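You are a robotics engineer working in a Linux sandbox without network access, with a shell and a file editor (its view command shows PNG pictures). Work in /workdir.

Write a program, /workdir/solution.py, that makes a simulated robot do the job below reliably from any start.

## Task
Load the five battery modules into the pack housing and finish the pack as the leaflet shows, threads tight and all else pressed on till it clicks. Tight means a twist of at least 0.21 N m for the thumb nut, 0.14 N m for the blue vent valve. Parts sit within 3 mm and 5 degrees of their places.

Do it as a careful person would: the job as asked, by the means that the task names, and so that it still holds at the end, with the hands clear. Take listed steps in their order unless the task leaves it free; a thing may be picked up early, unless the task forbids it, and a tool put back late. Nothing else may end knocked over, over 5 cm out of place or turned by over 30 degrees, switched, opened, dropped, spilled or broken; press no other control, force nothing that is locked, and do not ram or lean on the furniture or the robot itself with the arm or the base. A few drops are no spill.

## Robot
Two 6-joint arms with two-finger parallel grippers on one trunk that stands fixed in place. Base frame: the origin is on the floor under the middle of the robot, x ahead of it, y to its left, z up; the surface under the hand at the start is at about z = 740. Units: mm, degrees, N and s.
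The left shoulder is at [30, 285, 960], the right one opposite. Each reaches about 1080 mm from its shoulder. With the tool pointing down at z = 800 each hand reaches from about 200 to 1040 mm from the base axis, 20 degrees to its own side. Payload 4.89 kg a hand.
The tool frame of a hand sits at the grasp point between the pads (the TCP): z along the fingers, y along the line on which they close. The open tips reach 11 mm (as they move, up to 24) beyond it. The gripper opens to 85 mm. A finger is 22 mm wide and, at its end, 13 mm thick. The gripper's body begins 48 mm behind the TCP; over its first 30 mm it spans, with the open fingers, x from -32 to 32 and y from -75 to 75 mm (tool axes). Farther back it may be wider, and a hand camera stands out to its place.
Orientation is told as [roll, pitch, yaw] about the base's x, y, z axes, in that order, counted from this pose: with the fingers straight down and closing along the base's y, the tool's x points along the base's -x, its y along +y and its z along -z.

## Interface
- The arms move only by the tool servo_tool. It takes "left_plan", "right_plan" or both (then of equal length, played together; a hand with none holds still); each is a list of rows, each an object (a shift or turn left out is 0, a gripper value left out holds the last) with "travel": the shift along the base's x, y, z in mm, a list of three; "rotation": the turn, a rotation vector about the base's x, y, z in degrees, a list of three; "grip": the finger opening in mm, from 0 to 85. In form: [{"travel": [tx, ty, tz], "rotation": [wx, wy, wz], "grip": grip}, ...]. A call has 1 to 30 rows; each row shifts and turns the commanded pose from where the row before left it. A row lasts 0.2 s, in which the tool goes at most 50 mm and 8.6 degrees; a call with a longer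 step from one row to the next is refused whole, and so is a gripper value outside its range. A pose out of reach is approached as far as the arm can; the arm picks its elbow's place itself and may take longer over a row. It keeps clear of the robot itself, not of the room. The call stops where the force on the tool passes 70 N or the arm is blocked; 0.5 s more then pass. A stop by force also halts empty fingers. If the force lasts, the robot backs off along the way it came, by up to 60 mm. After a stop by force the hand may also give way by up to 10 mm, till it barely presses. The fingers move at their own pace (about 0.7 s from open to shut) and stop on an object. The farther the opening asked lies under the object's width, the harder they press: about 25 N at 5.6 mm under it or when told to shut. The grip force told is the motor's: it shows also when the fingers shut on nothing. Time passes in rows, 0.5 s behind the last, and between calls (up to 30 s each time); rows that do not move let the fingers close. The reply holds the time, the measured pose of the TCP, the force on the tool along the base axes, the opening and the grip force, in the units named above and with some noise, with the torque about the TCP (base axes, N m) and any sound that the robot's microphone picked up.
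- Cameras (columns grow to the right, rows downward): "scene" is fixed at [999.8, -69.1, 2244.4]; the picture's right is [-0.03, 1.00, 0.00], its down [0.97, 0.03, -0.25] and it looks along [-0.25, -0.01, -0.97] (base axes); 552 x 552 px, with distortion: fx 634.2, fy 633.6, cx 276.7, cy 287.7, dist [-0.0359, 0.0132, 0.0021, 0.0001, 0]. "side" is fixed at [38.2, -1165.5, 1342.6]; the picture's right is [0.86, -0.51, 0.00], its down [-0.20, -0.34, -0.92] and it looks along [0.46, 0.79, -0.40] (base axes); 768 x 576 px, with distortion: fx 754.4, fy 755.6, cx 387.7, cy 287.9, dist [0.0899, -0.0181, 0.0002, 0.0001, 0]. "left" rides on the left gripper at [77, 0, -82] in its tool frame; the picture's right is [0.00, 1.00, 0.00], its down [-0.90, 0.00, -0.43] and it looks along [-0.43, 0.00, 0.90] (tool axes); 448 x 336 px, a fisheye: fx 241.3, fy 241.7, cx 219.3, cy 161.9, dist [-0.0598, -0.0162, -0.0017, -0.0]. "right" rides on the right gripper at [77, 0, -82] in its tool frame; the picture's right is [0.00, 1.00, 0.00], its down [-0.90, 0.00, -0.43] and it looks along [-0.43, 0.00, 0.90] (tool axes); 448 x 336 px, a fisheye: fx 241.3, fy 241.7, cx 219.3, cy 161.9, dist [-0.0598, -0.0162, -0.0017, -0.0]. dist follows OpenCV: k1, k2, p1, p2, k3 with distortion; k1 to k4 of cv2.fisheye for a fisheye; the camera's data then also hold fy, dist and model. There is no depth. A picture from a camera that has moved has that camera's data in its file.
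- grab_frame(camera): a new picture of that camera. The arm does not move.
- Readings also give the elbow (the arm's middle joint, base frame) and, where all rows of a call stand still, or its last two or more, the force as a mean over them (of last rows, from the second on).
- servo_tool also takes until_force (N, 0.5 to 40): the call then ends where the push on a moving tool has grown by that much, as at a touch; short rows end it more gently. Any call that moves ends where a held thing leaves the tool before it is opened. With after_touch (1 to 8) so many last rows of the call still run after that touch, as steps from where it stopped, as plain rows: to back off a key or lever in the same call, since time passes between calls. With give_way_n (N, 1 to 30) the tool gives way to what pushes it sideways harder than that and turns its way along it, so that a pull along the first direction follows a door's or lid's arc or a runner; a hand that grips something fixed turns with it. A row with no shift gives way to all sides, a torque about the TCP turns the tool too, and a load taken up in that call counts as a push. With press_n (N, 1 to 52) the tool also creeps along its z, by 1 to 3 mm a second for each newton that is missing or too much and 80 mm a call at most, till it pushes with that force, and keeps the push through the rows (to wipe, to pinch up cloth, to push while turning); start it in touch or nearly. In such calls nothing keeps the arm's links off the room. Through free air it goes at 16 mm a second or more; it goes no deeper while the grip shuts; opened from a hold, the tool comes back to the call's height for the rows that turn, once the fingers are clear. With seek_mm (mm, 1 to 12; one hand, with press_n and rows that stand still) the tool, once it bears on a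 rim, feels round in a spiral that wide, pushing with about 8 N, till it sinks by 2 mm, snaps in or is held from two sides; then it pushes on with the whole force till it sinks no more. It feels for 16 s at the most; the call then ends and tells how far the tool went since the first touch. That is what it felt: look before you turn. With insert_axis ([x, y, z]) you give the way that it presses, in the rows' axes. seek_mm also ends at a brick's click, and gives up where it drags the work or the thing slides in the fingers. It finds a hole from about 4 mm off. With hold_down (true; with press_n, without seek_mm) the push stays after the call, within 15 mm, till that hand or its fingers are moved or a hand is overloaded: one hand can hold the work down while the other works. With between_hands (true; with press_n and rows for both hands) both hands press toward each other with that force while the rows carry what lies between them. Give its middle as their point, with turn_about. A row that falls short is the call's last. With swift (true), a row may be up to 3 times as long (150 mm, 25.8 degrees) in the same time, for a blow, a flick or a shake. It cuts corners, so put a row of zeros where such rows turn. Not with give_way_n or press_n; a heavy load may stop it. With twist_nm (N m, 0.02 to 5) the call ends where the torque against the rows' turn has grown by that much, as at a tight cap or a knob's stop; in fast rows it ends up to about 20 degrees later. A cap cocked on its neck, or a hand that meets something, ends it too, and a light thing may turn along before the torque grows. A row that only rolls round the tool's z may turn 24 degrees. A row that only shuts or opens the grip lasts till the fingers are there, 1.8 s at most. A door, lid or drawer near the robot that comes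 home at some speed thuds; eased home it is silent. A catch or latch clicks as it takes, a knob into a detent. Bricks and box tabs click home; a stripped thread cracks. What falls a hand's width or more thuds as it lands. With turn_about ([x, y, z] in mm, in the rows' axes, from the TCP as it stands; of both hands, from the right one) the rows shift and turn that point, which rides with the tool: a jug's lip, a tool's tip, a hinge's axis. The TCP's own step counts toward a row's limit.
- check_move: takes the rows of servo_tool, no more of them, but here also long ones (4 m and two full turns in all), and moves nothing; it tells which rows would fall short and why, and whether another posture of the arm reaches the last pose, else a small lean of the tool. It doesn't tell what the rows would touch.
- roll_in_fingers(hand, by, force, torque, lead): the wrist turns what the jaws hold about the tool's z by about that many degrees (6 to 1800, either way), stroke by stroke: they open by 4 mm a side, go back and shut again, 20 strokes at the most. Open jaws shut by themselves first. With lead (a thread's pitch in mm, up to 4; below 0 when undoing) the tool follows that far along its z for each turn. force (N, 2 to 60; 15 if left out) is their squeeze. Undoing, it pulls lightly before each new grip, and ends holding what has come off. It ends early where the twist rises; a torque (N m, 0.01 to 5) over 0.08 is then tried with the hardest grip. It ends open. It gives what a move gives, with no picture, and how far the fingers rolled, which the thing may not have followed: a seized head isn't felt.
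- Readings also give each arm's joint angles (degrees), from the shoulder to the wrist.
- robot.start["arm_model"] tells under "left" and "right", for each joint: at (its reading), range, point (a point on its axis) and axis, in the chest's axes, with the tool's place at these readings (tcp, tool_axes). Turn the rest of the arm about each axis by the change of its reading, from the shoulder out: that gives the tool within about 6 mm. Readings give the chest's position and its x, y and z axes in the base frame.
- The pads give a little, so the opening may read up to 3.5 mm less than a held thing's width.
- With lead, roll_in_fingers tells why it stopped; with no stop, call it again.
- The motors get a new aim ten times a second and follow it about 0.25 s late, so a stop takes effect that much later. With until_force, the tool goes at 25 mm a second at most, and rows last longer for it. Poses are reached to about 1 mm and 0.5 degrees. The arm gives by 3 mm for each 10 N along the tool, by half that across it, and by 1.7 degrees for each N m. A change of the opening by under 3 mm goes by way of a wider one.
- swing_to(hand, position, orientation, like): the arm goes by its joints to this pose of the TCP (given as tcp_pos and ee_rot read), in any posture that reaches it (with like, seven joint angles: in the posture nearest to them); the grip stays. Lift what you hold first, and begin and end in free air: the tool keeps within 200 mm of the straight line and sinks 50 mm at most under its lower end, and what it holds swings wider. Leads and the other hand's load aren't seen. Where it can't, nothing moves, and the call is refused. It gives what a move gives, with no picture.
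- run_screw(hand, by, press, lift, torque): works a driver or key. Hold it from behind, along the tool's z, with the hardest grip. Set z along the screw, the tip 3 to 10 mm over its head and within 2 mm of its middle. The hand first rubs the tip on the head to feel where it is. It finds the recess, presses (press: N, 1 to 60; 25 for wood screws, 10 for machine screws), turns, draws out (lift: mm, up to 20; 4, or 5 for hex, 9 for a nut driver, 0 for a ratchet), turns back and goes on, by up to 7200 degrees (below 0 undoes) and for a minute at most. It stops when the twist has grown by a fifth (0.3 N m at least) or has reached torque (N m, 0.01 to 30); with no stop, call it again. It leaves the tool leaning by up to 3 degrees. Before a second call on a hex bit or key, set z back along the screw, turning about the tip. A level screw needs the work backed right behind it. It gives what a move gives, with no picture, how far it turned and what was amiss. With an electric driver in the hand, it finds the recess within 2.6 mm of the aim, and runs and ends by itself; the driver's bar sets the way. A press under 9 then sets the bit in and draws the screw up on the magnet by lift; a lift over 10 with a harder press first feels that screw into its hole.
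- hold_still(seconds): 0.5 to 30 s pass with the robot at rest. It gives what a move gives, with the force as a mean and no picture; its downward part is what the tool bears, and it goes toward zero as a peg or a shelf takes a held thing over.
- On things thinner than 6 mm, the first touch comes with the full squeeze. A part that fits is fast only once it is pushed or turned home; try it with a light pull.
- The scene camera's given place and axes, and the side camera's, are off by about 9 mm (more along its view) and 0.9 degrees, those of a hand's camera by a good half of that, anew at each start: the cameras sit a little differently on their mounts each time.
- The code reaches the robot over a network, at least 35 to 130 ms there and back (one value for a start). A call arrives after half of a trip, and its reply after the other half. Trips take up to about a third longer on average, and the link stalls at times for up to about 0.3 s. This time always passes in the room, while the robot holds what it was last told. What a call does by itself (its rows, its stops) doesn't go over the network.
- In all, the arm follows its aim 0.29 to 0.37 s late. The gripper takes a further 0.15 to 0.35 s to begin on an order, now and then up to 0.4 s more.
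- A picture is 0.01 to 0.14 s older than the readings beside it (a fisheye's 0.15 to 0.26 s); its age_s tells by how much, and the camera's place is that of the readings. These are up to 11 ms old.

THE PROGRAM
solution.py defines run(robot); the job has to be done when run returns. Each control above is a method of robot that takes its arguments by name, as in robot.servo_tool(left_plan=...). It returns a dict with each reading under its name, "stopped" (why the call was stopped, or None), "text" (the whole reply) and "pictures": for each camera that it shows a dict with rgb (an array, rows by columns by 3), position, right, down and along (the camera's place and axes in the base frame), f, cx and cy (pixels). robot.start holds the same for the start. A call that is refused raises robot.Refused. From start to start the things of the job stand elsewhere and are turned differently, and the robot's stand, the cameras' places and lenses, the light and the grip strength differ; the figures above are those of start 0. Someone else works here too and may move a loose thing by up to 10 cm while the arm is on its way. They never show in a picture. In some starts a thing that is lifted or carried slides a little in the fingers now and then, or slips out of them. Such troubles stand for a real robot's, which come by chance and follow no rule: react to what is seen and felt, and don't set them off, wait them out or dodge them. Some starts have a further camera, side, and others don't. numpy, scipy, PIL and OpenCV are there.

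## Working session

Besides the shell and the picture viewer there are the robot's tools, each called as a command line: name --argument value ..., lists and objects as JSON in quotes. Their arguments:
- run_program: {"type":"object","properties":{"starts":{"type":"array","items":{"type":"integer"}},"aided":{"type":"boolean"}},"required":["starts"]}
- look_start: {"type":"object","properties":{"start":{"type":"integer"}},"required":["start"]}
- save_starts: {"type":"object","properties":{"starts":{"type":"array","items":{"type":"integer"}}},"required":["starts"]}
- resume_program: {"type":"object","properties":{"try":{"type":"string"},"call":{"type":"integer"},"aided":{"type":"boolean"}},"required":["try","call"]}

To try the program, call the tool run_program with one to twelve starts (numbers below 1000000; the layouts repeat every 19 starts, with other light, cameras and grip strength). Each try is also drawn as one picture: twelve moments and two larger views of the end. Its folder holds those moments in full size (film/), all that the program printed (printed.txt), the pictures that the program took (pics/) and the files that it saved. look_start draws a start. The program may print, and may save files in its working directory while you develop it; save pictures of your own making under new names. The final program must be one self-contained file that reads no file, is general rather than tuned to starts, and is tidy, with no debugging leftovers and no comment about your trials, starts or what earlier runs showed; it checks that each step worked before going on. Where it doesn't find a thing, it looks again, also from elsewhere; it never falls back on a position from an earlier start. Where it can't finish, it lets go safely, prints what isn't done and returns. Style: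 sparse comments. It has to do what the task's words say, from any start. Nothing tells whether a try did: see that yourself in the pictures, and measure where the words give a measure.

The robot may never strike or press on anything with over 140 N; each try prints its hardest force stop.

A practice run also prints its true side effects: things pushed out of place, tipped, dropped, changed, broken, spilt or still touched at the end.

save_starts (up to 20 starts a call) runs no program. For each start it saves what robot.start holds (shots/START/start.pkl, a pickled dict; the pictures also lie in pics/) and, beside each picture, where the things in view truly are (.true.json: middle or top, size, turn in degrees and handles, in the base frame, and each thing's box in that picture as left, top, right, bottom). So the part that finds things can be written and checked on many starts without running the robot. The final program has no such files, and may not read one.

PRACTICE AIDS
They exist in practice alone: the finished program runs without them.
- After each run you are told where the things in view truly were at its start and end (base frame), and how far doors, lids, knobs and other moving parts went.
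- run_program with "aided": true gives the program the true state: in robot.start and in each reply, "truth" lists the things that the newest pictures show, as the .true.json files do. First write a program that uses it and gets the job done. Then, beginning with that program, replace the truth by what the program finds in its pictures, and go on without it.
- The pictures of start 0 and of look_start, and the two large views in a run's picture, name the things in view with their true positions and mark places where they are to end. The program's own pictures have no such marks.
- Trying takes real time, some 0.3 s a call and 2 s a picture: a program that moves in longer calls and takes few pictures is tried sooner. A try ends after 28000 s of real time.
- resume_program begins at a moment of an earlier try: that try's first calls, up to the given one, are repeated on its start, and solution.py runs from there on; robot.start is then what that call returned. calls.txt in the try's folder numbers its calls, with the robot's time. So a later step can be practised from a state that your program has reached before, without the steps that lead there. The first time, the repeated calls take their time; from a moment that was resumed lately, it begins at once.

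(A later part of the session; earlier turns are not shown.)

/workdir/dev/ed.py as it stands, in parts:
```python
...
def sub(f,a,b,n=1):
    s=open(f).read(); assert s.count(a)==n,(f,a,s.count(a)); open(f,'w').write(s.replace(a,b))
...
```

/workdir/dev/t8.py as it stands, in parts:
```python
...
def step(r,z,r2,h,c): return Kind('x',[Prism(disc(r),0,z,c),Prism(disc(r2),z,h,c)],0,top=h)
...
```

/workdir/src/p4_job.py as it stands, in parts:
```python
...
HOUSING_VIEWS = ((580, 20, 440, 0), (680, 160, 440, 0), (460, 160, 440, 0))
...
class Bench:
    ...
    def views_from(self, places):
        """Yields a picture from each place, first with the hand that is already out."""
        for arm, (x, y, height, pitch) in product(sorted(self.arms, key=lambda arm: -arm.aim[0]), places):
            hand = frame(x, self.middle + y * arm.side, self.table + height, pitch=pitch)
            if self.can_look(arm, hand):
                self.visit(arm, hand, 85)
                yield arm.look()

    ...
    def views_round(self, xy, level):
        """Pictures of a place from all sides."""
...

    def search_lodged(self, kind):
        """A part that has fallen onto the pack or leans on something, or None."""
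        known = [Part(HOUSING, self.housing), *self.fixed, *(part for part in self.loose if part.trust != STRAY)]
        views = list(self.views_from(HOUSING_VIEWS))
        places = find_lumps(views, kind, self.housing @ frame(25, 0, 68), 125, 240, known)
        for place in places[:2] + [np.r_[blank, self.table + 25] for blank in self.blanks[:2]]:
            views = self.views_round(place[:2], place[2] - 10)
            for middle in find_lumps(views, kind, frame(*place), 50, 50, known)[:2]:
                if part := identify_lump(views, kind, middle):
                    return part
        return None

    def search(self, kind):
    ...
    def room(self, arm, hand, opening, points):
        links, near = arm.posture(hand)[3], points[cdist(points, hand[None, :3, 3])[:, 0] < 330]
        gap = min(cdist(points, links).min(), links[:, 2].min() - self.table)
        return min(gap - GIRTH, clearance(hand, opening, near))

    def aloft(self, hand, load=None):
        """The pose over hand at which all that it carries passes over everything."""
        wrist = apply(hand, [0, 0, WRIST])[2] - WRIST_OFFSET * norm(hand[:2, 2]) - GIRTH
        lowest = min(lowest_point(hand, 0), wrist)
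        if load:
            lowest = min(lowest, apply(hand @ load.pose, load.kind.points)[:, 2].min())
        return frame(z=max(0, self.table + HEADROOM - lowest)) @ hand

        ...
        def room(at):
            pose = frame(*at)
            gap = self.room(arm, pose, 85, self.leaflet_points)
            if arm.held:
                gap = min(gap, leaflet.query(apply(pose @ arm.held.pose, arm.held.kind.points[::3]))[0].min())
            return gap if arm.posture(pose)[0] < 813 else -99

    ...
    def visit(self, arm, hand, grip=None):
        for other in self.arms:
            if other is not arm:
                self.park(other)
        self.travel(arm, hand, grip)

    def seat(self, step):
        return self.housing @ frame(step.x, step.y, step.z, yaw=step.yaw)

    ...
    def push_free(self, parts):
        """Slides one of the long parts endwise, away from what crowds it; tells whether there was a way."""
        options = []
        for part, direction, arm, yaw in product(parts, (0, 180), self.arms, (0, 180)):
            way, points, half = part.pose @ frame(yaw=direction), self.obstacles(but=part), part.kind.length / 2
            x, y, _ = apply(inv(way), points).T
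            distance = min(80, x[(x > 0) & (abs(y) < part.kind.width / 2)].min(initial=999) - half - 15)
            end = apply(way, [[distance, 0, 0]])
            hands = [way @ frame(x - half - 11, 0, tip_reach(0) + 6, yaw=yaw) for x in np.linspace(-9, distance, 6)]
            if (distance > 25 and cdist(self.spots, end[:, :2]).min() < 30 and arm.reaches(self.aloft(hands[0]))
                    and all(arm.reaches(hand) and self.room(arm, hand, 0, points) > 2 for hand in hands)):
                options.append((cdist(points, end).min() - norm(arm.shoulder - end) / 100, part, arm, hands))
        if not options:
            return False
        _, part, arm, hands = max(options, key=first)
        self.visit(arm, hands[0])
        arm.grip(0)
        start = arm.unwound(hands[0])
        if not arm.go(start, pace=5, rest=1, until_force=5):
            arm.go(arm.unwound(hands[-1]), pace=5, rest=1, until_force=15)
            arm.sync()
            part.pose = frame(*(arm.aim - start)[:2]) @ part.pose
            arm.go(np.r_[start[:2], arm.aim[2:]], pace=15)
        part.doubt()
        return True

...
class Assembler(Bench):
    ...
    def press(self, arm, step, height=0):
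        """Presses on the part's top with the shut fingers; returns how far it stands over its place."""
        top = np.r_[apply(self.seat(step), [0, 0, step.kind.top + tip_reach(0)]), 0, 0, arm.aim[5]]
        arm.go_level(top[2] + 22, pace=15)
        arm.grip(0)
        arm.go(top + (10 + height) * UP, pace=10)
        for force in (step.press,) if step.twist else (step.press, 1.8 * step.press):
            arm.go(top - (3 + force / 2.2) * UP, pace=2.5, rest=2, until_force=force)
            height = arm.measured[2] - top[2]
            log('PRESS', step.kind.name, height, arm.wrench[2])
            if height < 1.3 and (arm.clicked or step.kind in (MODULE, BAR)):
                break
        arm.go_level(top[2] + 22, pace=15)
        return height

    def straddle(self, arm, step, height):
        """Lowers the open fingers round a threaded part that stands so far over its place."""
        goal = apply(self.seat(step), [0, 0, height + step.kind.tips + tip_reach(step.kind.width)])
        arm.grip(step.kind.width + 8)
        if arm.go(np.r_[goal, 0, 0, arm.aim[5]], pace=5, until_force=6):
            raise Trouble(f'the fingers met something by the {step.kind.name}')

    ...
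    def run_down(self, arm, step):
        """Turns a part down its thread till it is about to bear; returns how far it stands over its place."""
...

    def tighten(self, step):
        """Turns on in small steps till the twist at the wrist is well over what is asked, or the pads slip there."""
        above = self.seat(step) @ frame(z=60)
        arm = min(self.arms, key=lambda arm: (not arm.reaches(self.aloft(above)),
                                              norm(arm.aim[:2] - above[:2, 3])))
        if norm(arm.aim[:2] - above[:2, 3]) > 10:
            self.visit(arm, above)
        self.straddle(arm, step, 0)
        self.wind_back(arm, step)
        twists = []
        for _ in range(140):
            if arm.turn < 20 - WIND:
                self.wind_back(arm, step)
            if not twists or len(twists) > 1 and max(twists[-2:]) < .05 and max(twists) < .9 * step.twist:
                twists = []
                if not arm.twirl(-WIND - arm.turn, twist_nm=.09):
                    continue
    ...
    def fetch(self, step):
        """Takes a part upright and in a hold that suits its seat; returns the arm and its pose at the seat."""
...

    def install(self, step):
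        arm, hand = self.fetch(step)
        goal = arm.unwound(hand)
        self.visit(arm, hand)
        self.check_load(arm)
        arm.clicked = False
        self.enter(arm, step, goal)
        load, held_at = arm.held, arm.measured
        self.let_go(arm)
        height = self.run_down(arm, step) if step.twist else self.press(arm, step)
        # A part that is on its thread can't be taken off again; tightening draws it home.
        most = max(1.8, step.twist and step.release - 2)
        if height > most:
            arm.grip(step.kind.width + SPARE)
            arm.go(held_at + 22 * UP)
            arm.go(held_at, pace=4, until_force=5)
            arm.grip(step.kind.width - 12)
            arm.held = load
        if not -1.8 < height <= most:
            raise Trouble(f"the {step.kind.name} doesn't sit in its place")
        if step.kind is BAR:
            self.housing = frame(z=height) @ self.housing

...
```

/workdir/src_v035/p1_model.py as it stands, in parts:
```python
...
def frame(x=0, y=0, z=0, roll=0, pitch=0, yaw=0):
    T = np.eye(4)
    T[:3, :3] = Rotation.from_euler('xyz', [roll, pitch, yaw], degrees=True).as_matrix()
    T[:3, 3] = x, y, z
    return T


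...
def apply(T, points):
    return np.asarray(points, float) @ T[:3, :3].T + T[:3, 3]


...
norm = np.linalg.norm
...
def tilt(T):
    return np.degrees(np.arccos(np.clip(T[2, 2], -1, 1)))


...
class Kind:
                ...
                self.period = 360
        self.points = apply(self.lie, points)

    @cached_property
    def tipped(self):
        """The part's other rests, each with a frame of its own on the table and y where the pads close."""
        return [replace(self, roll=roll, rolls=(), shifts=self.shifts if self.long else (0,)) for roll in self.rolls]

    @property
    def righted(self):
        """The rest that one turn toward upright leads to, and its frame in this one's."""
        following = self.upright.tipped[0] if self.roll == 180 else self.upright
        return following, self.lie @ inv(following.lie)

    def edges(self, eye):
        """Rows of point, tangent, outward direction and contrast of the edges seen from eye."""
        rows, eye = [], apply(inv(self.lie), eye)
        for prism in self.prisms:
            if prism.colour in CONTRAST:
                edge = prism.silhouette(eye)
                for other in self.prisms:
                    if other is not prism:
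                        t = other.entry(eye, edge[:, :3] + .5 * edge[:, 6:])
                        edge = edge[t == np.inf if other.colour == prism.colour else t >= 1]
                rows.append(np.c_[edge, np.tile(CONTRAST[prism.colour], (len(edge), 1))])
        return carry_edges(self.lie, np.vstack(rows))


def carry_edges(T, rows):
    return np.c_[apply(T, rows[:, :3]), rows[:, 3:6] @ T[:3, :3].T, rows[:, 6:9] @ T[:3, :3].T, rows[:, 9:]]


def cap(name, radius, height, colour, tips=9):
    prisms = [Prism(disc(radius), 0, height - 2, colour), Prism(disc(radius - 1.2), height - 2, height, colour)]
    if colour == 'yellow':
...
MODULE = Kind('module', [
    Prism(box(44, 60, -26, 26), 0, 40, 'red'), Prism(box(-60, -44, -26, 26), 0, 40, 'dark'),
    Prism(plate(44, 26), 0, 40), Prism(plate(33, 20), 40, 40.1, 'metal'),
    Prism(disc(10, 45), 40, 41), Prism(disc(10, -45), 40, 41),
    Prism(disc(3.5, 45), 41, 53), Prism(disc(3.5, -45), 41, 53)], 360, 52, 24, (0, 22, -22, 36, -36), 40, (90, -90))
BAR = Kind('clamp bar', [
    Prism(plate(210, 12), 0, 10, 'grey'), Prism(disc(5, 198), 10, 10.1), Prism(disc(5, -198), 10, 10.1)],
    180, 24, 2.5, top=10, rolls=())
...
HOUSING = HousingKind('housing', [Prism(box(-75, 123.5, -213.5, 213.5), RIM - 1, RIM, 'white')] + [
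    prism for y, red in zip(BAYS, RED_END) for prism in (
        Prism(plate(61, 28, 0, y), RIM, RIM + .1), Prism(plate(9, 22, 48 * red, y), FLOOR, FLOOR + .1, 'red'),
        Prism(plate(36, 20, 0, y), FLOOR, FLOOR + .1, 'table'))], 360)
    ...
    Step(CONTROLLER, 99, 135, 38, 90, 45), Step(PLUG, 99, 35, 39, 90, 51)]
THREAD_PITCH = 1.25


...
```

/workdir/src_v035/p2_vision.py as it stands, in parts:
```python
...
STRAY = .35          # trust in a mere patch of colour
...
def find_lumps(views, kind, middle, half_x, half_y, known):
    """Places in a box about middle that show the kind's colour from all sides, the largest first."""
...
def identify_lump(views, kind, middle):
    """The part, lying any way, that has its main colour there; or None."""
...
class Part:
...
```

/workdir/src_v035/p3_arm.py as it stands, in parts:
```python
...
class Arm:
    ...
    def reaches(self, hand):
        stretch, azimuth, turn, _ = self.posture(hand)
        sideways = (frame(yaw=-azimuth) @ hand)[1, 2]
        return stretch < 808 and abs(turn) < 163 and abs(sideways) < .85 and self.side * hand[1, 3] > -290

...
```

```bash
cd /workdir && grep -H -E "^(TOSSED|RESULT) (thumb|vent)" runs/033_*/log.txt | cut -c1-230
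```

```text
runs/033_start0/log.txt:TOSSED thumb nut [([622.0, -15.0, 817.0], 51.0, 90), ([864.0, -280.0, 749.0], 38.0, 0)]
runs/033_start0/log.txt:RESULT thumb nut rescued [([553.0, -298.0, 755.0], 22.0, 90), ([864.0, -280.0, 749.0], 38.0, 0)]
runs/033_start1/log.txt:TOSSED vent valve []
runs/033_start1/log.txt:RESULT vent valve rescued []
runs/033_start1/log.txt:TOSSED thumb nut [([776.0, 199.0, 749.0], 65.0, 0), ([537.0, 118.0, 821.0], -169.0, 0)]
runs/033_start1/log.txt:RESULT thumb nut rescued [([776.0, 199.0, 749.0], 65.0, 0), ([530.0, -200.0, 749.0], 101.0, 0)]
runs/033_start10/log.txt:TOSSED vent valve []
runs/033_start10/log.txt:RESULT vent valve rescued []
runs/033_start10/log.txt:TOSSED thumb nut [([741.0, 216.0, 749.0], 41.0, 0), ([448.0, -138.0, 813.0], -70.0, 83)]
runs/033_start10/log.txt:RESULT thumb nut rescued [([741.0, 216.0, 749.0], 41.0, 0), ([753.0, 101.0, 755.0], 41.0, 90)]
runs/033_start3/log.txt:TOSSED vent valve []
runs/033_start3/log.txt:RESULT vent valve FAILED []
runs/033_start3/log.txt:TOSSED thumb nut [([826.0, 138.0, 749.0], 39.0, 0), ([603.0, -177.0, 749.0], 176.0, 180)]
runs/033_start3/log.txt:RESULT thumb nut table [([826.0, 138.0, 749.0], 39.0, 0), ([603.0, -177.0, 749.0], 176.0, 180)]
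runs/033_start4/log.txt:TOSSED vent valve []
runs/033_start4/log.txt:RESULT vent valve rescued []
runs/033_start4/log.txt:TOSSED thumb nut [([585.0, -178.0, 829.0], -146.0, 0), ([872.0, 79.0, 749.0], 61.0, 0)]
runs/033_start4/log.txt:RESULT thumb nut FAILED [([585.0, -178.0, 829.0], -150.0, 0), ([872.0, 79.0, 749.0], 61.0, 0)]
runs/033_start5/log.txt:TOSSED thumb nut [([585.0, -128.0, 829.0], -154.0, 0), ([828.0, 252.0, 749.0], 39.0, 0)]
runs/033_start5/log.txt:RESULT thumb nut rescued [([590.0, -200.0, 749.0], 150.0, 0), ([828.0, 252.0, 749.0], 39.0, 0)]
runs/033_start6/log.txt:TOSSED vent valve []
runs/033_start6/log.txt:RESULT vent valve rescued []
runs/033_start6/log.txt:TOSSED thumb nut [([699.0, 299.0, 749.0], 40.0, 0), ([485.0, -178.0, 829.0], -60.0, 0)]
runs/033_start6/log.txt:RESULT thumb nut rescued [([699.0, 299.0, 749.0], 40.0, 0), ([490.0, -262.0, 749.0], -120.0, 0)]
runs/033_start8/log.txt:TOSSED vent valve []
runs/033_start8/log.txt:RESULT vent valve FAILED []
runs/033_start8/log.txt:TOSSED thumb nut [([603.0, -44.0, 813.0], -51.0, 76), ([1032.0, -264.0, 749.0], 112.0, 0)]
runs/033_start8/log.txt:RESULT thumb nut table [([603.0, -44.0, 813.0], -51.0, 76), ([1032.0, -264.0, 749.0], 112.0, 0)]
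runs/033_start9/log.txt:TOSSED vent valve []
runs/033_start9/log.txt:RESULT vent valve table []
```

```bash
cd /workdir && for s in 4 5; do echo "=== $s"; awk '/^TOSSED thumb/{f=1} f{print} /^RESULT thumb/{if(f)exit}' runs/033_start$s/log.txt | grep -v " view " | grep -vE "^   #.* g 8[45]\.[0-9] [0-9.]+ $" | cut -c1-250 | head -50; done; for s in 3 8; do echo "=== $s"; awk '/^TOSSED vent/{f=1} f{print} /^RESULT vent/{if(f)exit}' runs/033_start$s/log.txt | grep -v "^   #" | cut -c1-200 | head -20; done
```

```text
=== 4
TOSSED thumb nut [([585.0, -178.0, 829.0], -146.0, 0), ([872.0, 79.0, 749.0], 61.0, 0)]
LUMPS [(1192, [0.0, -201.0, 88.0])]
LUMPS [(1012, [-0.0, -198.0, 88.0]), (13, [-48.0, -220.0, 28.0]), (11, [-71.0, -221.0, 26.0]), (9, [120.0, -220.0, 27.0])]
LODGED thumb nut [585.15, -177.57, 827.66] 0.85 0 [585.28, -177.62, 819.56, 0.53, -0.71, -1.05]
   #641 1097.8 l 1 584.8 -177.9 905.6 R -0.9 0.6 163.8 F -0.8 0.3 0.3 M 0.0 0.01 -0.02 g 39.8 0.0 
   #642 1100.8 l 12 585.0 -177.8 850.6 R -0.9 0.7 163.8 F 0.6 0.2 -0.4 M 0.0 0.03 -0.01 g 39.8 0.1 
   #643 1102.1 l 1 584.9 -177.9 850.8 R -0.8 0.7 163.9 F -0.7 -0.3 -1.1 M 0.01 0.0 0.01 g 29.6 21.1 
   #644 1103.2 l 2 584.9 -177.9 850.8 R -0.8 0.7 163.9 F -0.3 -0.5 -0.5 M 0.03 0.0 -0.06 g 29.6 20.6 
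   #645 1104.5 l 2 584.9 -177.9 850.8 R -0.8 0.7 163.9 F -0.3 -0.7 0.9 M -0.05 -0.02 -0.01 g 29.6 20.8 
GRIP thumb nut 0 False [0.09, 0.0, -31.24, 0.0, -0.15, 0.0] seen [0.33, 0.22, 0.43, 0.0, 0.74, -0.0] 0.82 1.21
   #647 1106.0 l 1 585.2 -177.9 873.9 R -0.8 0.7 163.9 F -0.3 -0.6 -0.5 M -0.02 -0.05 -0.03 g 17.4 0.1 stopped in row 1 (left hand): the held thing left the tool; the commanded pose is now the measured one
TROUBLE stopped in row 1 (left hand): the held thing left the tool; the commanded pose is now the measured one
   #648 1106.8 l 2 585.2 -177.9 873.5 R -0.8 0.7 163.9 F -1.0 -0.1 0.0 M -0.02 0.0 0.01 g 17.4 0.0 stopped in row 1 (left hand): the held thing left the tool; the commanded pose is now the measured one
DROP thumb nut [585.6, -177.56, 842.26, -0.8, 0.55, 163.9]
LUMPS [(1257, [0.0, -201.0, 86.0])]
LUMPS [(1011, [0.0, -198.0, 87.0]), (11, [-69.0, -221.0, 28.0]), (7, [120.0, -220.0, 28.0]), (5, [100.0, -222.0, 25.0])]
LODGED thumb nut [585.21, -177.59, 827.39] 0.85 0 [585.05, -177.4, 819.58, 1.38, 0.43, 1.95]
   #709 1201.4 l 1 585.2 -177.9 904.8 R -1.3 -0.8 166.8 F 0.3 0.6 -0.4 M -0.02 -0.03 0.01 g 39.1 0.0 
   #710 1202.7 l 3 584.6 -179.1 903.8 R -1.3 -0.8 166.8 F 0.5 -0.9 -0.3 M 0.0 0.0 -0.01 g 39.1 0.0 
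   #711 1204.0 l 3 584.8 -178.9 900.5 R -1.3 -0.8 166.8 F 0.1 -0.3 -0.2 M 0.02 -0.01 0.0 g 39.1 0.0 
   #712 1205.2 l 3 584.8 -178.8 898.7 R -1.3 -0.8 166.8 F 1.2 -0.8 -0.1 M -0.02 -0.01 0.03 g 39.1 0.1 
   #713 1206.5 l 3 584.8 -179.2 895.6 R -1.3 -0.8 166.8 F -0.2 -0.3 0.2 M -0.03 0.01 0.04 g 39.1 0.0 
   #714 1209.4 l 11 585.8 -178.5 850.7 R -1.3 -0.8 166.8 F 0.0 -1.1 0.2 M 0.0 -0.01 0.0 g 39.1 0.1 
   #715 1210.6 l 1 585.9 -178.4 850.8 R -1.3 -0.8 166.8 F -0.3 -1.0 -0.3 M 0.0 0.02 -0.02 g 29.3 21.0 
   #716 1211.7 l 2 585.9 -178.4 850.8 R -1.3 -0.8 166.8 F 0.8 1.2 0.4 M 0.02 0.02 0.0 g 29.3 20.6 
   #717 1212.7 l 2 585.8 -178.4 850.8 R -1.3 -0.8 166.8 F 0.3 0.2 0.9 M 0.02 -0.01 0.0 g 29.3 20.6 
GRIP thumb nut 0 False [0.61, 0.0, -31.24, 0.0, 0.02, 0.0] seen [-0.26, 0.28, 0.2, 0.0, 1.71, -0.0] 0.88 0.68
   #719 1214.3 l 1 585.8 -178.6 875.4 R -1.1 -0.6 166.8 F 0.3 0.8 -0.5 M -0.05 -0.03 0.0 g 18.3 0.1 stopped in row 1 (left hand): the held thing left the tool; the commanded pose is now the measured one
TROUBLE stopped in row 1 (left hand): the held thing left the tool; the commanded pose is now the measured one
   #720 1215.3 l 2 586.0 -178.9 874.5 R -1.1 -0.6 166.8 F 0.0 0.6 0.5 M 0.01 0.0 0.02 g 18.3 0.0 
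DROP thumb nut [585.22, -178.1, 843.27, -1.1, -0.58, 166.8]
LUMPS [(1242, [0.0, -201.0, 87.0])]
LUMPS [(996, [-0.0, -198.0, 88.0]), (12, [-70.0, -221.0, 28.0]), (10, [-49.0, -221.0, 28.0]), (10, [98.0, -221.0, 28.0])]
LODGED thumb nut [584.98, -177.54, 827.72] 0.86 0 [585.36, -177.78, 819.7, -0.15, -0.87, 0.5]
   #781 1310.7 l 1 584.5 -177.1 905.1 R 0.2 1.0 165.4 F 0.1 0.6 -0.4 M 0.01 0.0 -0.03 g 39.5 0.1 
   #782 1313.7 l 12 584.4 -177.0 850.2 R 0.2 1.0 165.4 F -0.1 -0.5 0.1 M -0.02 0.02 0.01 g 39.5 0.1 
   #783 1315.0 l 1 584.3 -177.5 850.4 R 0.3 1.0 165.4 F -0.3 -1.8 0.5 M -0.03 0.02 -0.01 g 29.3 21.2 
   #784 1316.1 l 2 584.3 -177.5 850.4 R 0.3 0.9 165.4 F -0.6 -2.9 0.7 M -0.03 0.02 0.03 g 29.3 20.7 
   #785 1317.1 l 2 584.3 -177.5 850.4 R 0.3 0.9 165.4 F -0.5 -3.6 0.5 M -0.04 0.04 0.02 g 29.3 21.0 
GRIP thumb nut 0 False [-0.62, 0.0, -30.71, 0.0, -0.02, 0.0] seen [-0.09, 0.28, 0.66, -0.0, 1.07, 0.0] 0.82 1.02
   #787 1318.6 l 1 585.0 -176.9 872.5 R 0.0 1.1 165.4 F 0.4 0.1 0.0 M 0.0 -0.01 0.0 g 18.6 0.1 stopped in row 1 (left hand): the held thing left the tool; the commanded pose is now the measured one
TROUBLE stopped in row 1 (left hand): the held thing left the tool; the commanded pose is now the measured one
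RESULT thumb nut FAILED [([585.0, -178.0, 829.0], -150.0, 0), ([872.0, 79.0, 749.0], 61.0, 0)]
=== 5
TOSSED thumb nut [([585.0, -128.0, 829.0], -154.0, 0), ([828.0, 252.0, 749.0], 39.0, 0)]
LUMPS [(1087, [0.0, -201.0, 88.0]), (45, [-84.0, 169.0, 38.0]), (1, [-84.0, 156.0, 69.0])]
LUMPS [(980, [-0.0, -198.0, 88.0]), (2, [100.0, -222.0, 24.0]), (2, [121.0, -222.0, 24.0]), (1, [-72.0, -222.0, 24.0])]
LODGED thumb nut [584.91, -127.84, 827.67] 0.77 0 [585.29, -127.8, 819.4, -0.17, -1.08, 2.12]
   #1416 2566.8 l 1 584.3 -127.4 905.4 R -0.4 1.3 167.1 F 0.1 0.5 -1.2 M -0.01 -0.02 0.03 g 39.0 0.1 
   #1417 2568.1 l 3 584.0 -127.3 904.4 R -0.4 1.2 167.1 F 0.8 0.0 0.4 M 0.01 -0.02 0.01 g 39.0 0.2 
   #1418 2569.5 l 3 585.1 -128.0 901.3 R 0.0 1.0 167.1 F -0.8 1.4 0.7 M 0.0 0.0 -0.02 g 39.0 0.0 
   #1419 2570.9 l 3 585.1 -128.2 898.2 R 0.0 1.0 167.1 F 0.2 -0.2 -0.2 M -0.01 -0.01 0.01 g 39.0 0.1 
   #1420 2572.2 l 3 584.6 -127.7 894.8 R 0.0 1.0 167.1 F -0.6 0.2 0.2 M 0.01 0.0 0.02 g 39.0 0.0 
   #1421 2575.1 l 10 584.4 -127.7 850.0 R 0.0 1.0 167.1 F 0.3 0.9 -0.2 M 0.02 0.03 0.02 g 39.0 0.0 
   #1422 2576.4 l 1 584.4 -127.6 850.1 R 0.0 1.0 167.1 F -0.7 -0.7 0.0 M 0.01 0.02 0.04 g 29.2 38.9 
   #1423 2577.6 l 2 584.4 -127.6 850.1 R 0.0 1.0 167.1 F 0.0 -0.4 0.1 M 0.0 0.02 0.03 g 29.2 38.6 
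   #1424 2578.8 l 2 584.4 -127.6 850.1 R 0.0 1.0 167.1 F -0.1 -0.5 -0.2 M 0.03 0.01 -0.02 g 29.2 39.4 
GRIP thumb nut 0 False [-0.38, 0.0, -30.71, 0.0, 0.09, 0.0] seen [-0.24, 0.11, 0.39, -0.0, 1.52, 0.0] 0.65 0.5
   #1426 2580.1 l 1 584.7 -127.4 870.9 R 0.0 0.9 167.1 F 0.3 0.4 -1.1 M 0.02 0.06 0.04 g 29.0 38.8 
   #1427 2586.8 l 30 588.9 -187.3 871.5 R -0.2 0.3 56.7 F 0.3 0.6 -0.2 M 0.03 -0.04 0.0 g 29.0 39.1 
   #1428 2588.8 l 6 589.7 -200.1 871.1 R 0.0 0.3 106.7 F 0.3 0.3 -0.7 M -0.04 0.0 -0.03 g 29.0 38.9 
   #1429 2593.4 l 19 590.1 -199.5 785.2 R 0.0 0.2 106.8 F -0.2 -0.9 -0.5 M 0.01 0.04 -0.03 g 29.0 38.5 
   #1430 2595.6 l 9 590.0 -199.4 773.5 R 0.0 0.2 106.8 F 0.1 -0.5 0.7 M 0.0 0.01 -0.01 g 29.0 38.8 stopped in row 8 (left hand): the force on the tool changed by as much as was asked; the commanded pose now li
   #1431 2596.6 l 1 590.0 -199.4 773.5 R 0.0 0.2 106.8 F 0.6 -0.4 0.3 M 0.01 0.0 0.01 g 29.0 38.9 
   #1432 2597.9 l 1 590.0 -199.5 773.5 R 0.0 0.2 106.8 F 0.5 -0.1 0.3 M -0.04 0.03 0.0 g 42.0 0.0 
RESULT thumb nut rescued [([590.0, -200.0, 749.0], 150.0, 0), ([828.0, 252.0, 749.0], 39.0, 0)]
=== 3
TOSSED vent valve []
INSPECT vent valve 0.35 [731.7, 38.26] 6 (180, np.float64(0.8), [737.4, 36.0, 739.9, 0.0, 0.0, 0.0])
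TROUBLE there is no way to grip the vent valve
LUMPS [(97, [130.0, -85.0, 52.0])]
LUMPS []
INSPECT vent valve 0.35 [731.75, 37.84] 6 (180, np.float64(0.77), [737.4, 36.1, 739.9, 0.0, 0.0, 0.0])
TROUBLE there is no way to grip the vent valve
LUMPS [(68, [131.0, -83.0, 47.0]), (3, [126.0, -85.0, 71.0]), (1, [129.0, -75.0, 57.0])]
LUMPS []
INSPECT vent valve 0.35 [732.02, 38.75] 6 (180, np.float64(0.82), [737.5, 36.0, 739.9, 0.0, 0.0, 0.0])
TROUBLE there is no way to grip the vent valve
RESULT vent valve FAILED []
=== 8
TOSSED vent valve []
LUMPS [(619, [30.0, 15.0, 75.0]), (1, [27.0, 18.0, 108.0])]
LUMPS [(902, [29.0, 15.0, 71.0])]
LODGED vent valve [664.51, -64.75, 811.48] 0.79 180 [664.54, -64.8, 802.86, 0.14, 0.26, -0.18]
GRIP vent valve 180 False [10.62, 0.0, -27.02, 0.0, -47.96, 0.0] seen [0.44, -0.01, 1.95, 0.01, -0.68, -0.0] 0.85 0.5
TROUBLE there is no clear way
TROUBLE there is no clear way
TROUBLE there is no clear way
RESULT vent valve FAILED []
```

```bash
cd /workdir && cat dev/ed.py && cat > /tmp/e.py <<'EOF'
import sys; sys.path.insert(0,'/workdir/dev')
from ed import *
sub(j,'''    def search_lodged(self, kind):
        """A part that has fallen onto the pack or leans on something, or None."""
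        known = [Part(HOUSING, self.housing), *self.fixed, *(part for part in self.loose if part.trust != STRAY)]
        views = list(self.views_from(HOUSING_VIEWS))
        places = find_lumps(views, kind, self.housing @ frame(25, 0, 68), 125, 240, known)
        for place in places[:2] + [np.r_[blank, self.table + 25] for blank in self.blanks[:2]]:
            views = self.views_round(place[:2], place[2] - 10)
            for middle in find_lumps(views, kind, frame(*place), 50, 50, known)[:2]:
                if part := identify_lump(views, kind, middle):
                    return part
        return None
''','''    @property
    def known(self):
        return [Part(HOUSING, self.housing), *self.fixed, *(part for part in self.loose if part.trust != STRAY)]

    def lodged_at(self, kind, place):
        views = self.views_round(place[:2], place[2] - 10)
        for middle in find_lumps(views, kind, frame(*place), 50, 50, self.known)[:2]:
            if part := identify_lump(views, kind, middle):
                return part
        return None

    def search_lodged(self, kind):
        """A part that has fallen onto the pack or leans on something, or None."""
        views = list(self.views_from(HOUSING_VIEWS))
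        places = find_lumps(views, kind, self.housing @ frame(25, 0, 68), 125, 240, self.known)
        for place in places[:2] + [np.r_[blank, self.table + 25] for blank in self.blanks[:2]]:
            if part := self.lodged_at(kind, place):
                return part
        return None

    def on_thread(self, step):
        """Whether a part is on the step's thread already, as after a slip right above it."""
        place = apply(self.seat(step), [0, 0, step.kind.top])
        part = self.lodged_at(step.kind, place)
        return part and part.kind is step.kind and tilt(part.pose) < 6 and norm(part.xy - place[:2]) < 2
''')
sub(j,'''    def tighten(self, step):
        """Turns on in small steps till the twist at the wrist is well over what is asked, or the pads slip there."""
        above = self.seat(step) @ frame(z=60)
        arm = min(self.arms, key=lambda arm: (not arm.reaches(self.aloft(above)),
                                              norm(arm.aim[:2] - above[:2, 3])))
        if norm(arm.aim[:2] - above[:2, 3]) > 10:
            self.visit(arm, above)
        self.straddle(arm, step, 0)
''','''    def arm_over(self, step):
        above = self.seat(step) @ frame(z=60)
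        arm = min(self.arms, key=lambda arm: (not arm.reaches(self.aloft(above)), norm(arm.aim[:2] - above[:2, 3])))
        if norm(arm.aim[:2] - above[:2, 3]) > 10 or arm.aim[2] > above[2, 3] + 25:
            self.visit(arm, above)
        return arm

    def tighten(self, step):
        """Turns on in small steps till the twist at the wrist is well over what is asked, or the pads slip there."""
        arm = self.arm_over(step)
        self.straddle(arm, step, 0)
''')
sub(j,'''    def install(self, step):
        arm, hand = self.fetch(step)
''','''    def install(self, step):
        if step.twist and step.kind in self.upset and self.on_thread(step):
            self.run_down(self.arm_over(step), step)
            return
        arm, hand = self.fetch(step)
''')
sub(j,'''        # A part that is on its thread can't be taken off again; tightening draws it home.
        most = max(1.8, step.twist and step.release - 2)
''','''        # A part that is on its thread can't be taken off again; tightening draws it home.
        most = step.release - 2 if step.twist else 1.8 if arm.clicked or step.kind in UNLATCHED else .6
''')
sub(j,"(arm.clicked or step.kind in (MODULE, BAR))","(arm.clicked or step.kind in UNLATCHED)")
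sub(m,"THREAD_PITCH = 1.25\n","UNLATCHED = (MODULE, BAR)\nTHREAD_PITCH = 1.25\n")
sub(j,"self.room(arm, hand, 0, points) > 2 for hand in hands","self.room(arm, hand, 0, points) > 5 for hand in hands")
sub(j,"part.pose = frame(*(arm.aim - start)[:2]) @ part.pose","part.pose = way @ frame(max(0, norm((arm.aim - start)[:2]) - 9))")
sub(j,"options.append((cdist(points, end).min() - norm(arm.shoulder - end) / 100, part, arm, hands))","options.append((cdist(points, end).min() - norm(arm.shoulder - end) / 100, part, way, arm, hands))")
sub(j,"_, part, arm, hands = max(options, key=first)","_, part, way, arm, hands = max(options, key=first)")
EOF
python /tmp/e.py; grep -h "^PRESS" runs/03[45]_*/log.txt | awk '{k=$2; h=$(NF-1); if(!(k in mx)||h>mx[k])mx[k]=h; if(!(k in mn)||h<mn[k])mn[k]=h} END{for(k in mx)print k,mn[k],mx[k]}'; sed -n '/def push_free/,/return True/p' src/p4_job.py
```

```text
m,v,a,j='/workdir/src/p1_model.py','/workdir/src/p2_vision.py','/workdir/src/p3_arm.py','/workdir/src/p4_job.py'
def sub(f,a,b,n=1):
    s=open(f).read(); assert s.count(a)==n,(f,a,s.count(a)); open(f,'w').write(s.replace(a,b))
def between(f,a,b,new):
    s=open(f).read(); i=s.index(a); k=s.index(b,i+1) if b else len(s); open(f,'w').write(s[:i]+new+s[k:])
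service -0.3 0.1
red -0.3 0.3
module -0.62 0.24
link -0.2 0.6
thumb -0.5 0.8
coolant -0.4 1.5
controller -0.3 0.4
clamp -0.65 0.14
vent -0.2 0.6
black -0.4 0.3
    def push_free(self, parts):
        """Slides one of the long parts endwise, away from what crowds it; tells whether there was a way."""
        options = []
        for part, direction, arm, yaw in product(parts, (0, 180), self.arms, (0, 180)):
            way, points, half = part.pose @ frame(yaw=direction), self.obstacles(but=part), part.kind.length / 2
            x, y, _ = apply(inv(way), points).T
            distance = min(80, x[(x > 0) & (abs(y) < part.kind.width / 2)].min(initial=999) - half - 15)
            end = apply(way, [[distance, 0, 0]])
            hands = [way @ frame(x - half - 11, 0, tip_reach(0) + 6, yaw=yaw) for x in np.linspace(-9, distance, 6)]
            if (distance > 25 and cdist(self.spots, end[:, :2]).min() < 30 and arm.reaches(self.aloft(hands[0]))
                    and all(arm.reaches(hand) and self.room(arm, hand, 0, points) > 5 for hand in hands)):
                options.append((cdist(points, end).min() - norm(arm.shoulder - end) / 100, part, way, arm, hands))
        if not options:
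            return False
        _, part, way, arm, hands = max(options, key=first)
        self.visit(arm, hands[0])
        arm.grip(0)
        start = arm.unwound(hands[0])
        if not arm.go(start, pace=5, rest=1, until_force=5):
            arm.go(arm.unwound(hands[-1]), pace=5, rest=1, until_force=15)
            arm.sync()
            part.pose = way @ frame(max(0, norm((arm.aim - start)[:2]) - 9))
            arm.go(np.r_[start[:2], arm.aim[2:]], pace=15)
        part.doubt()
        return True
```

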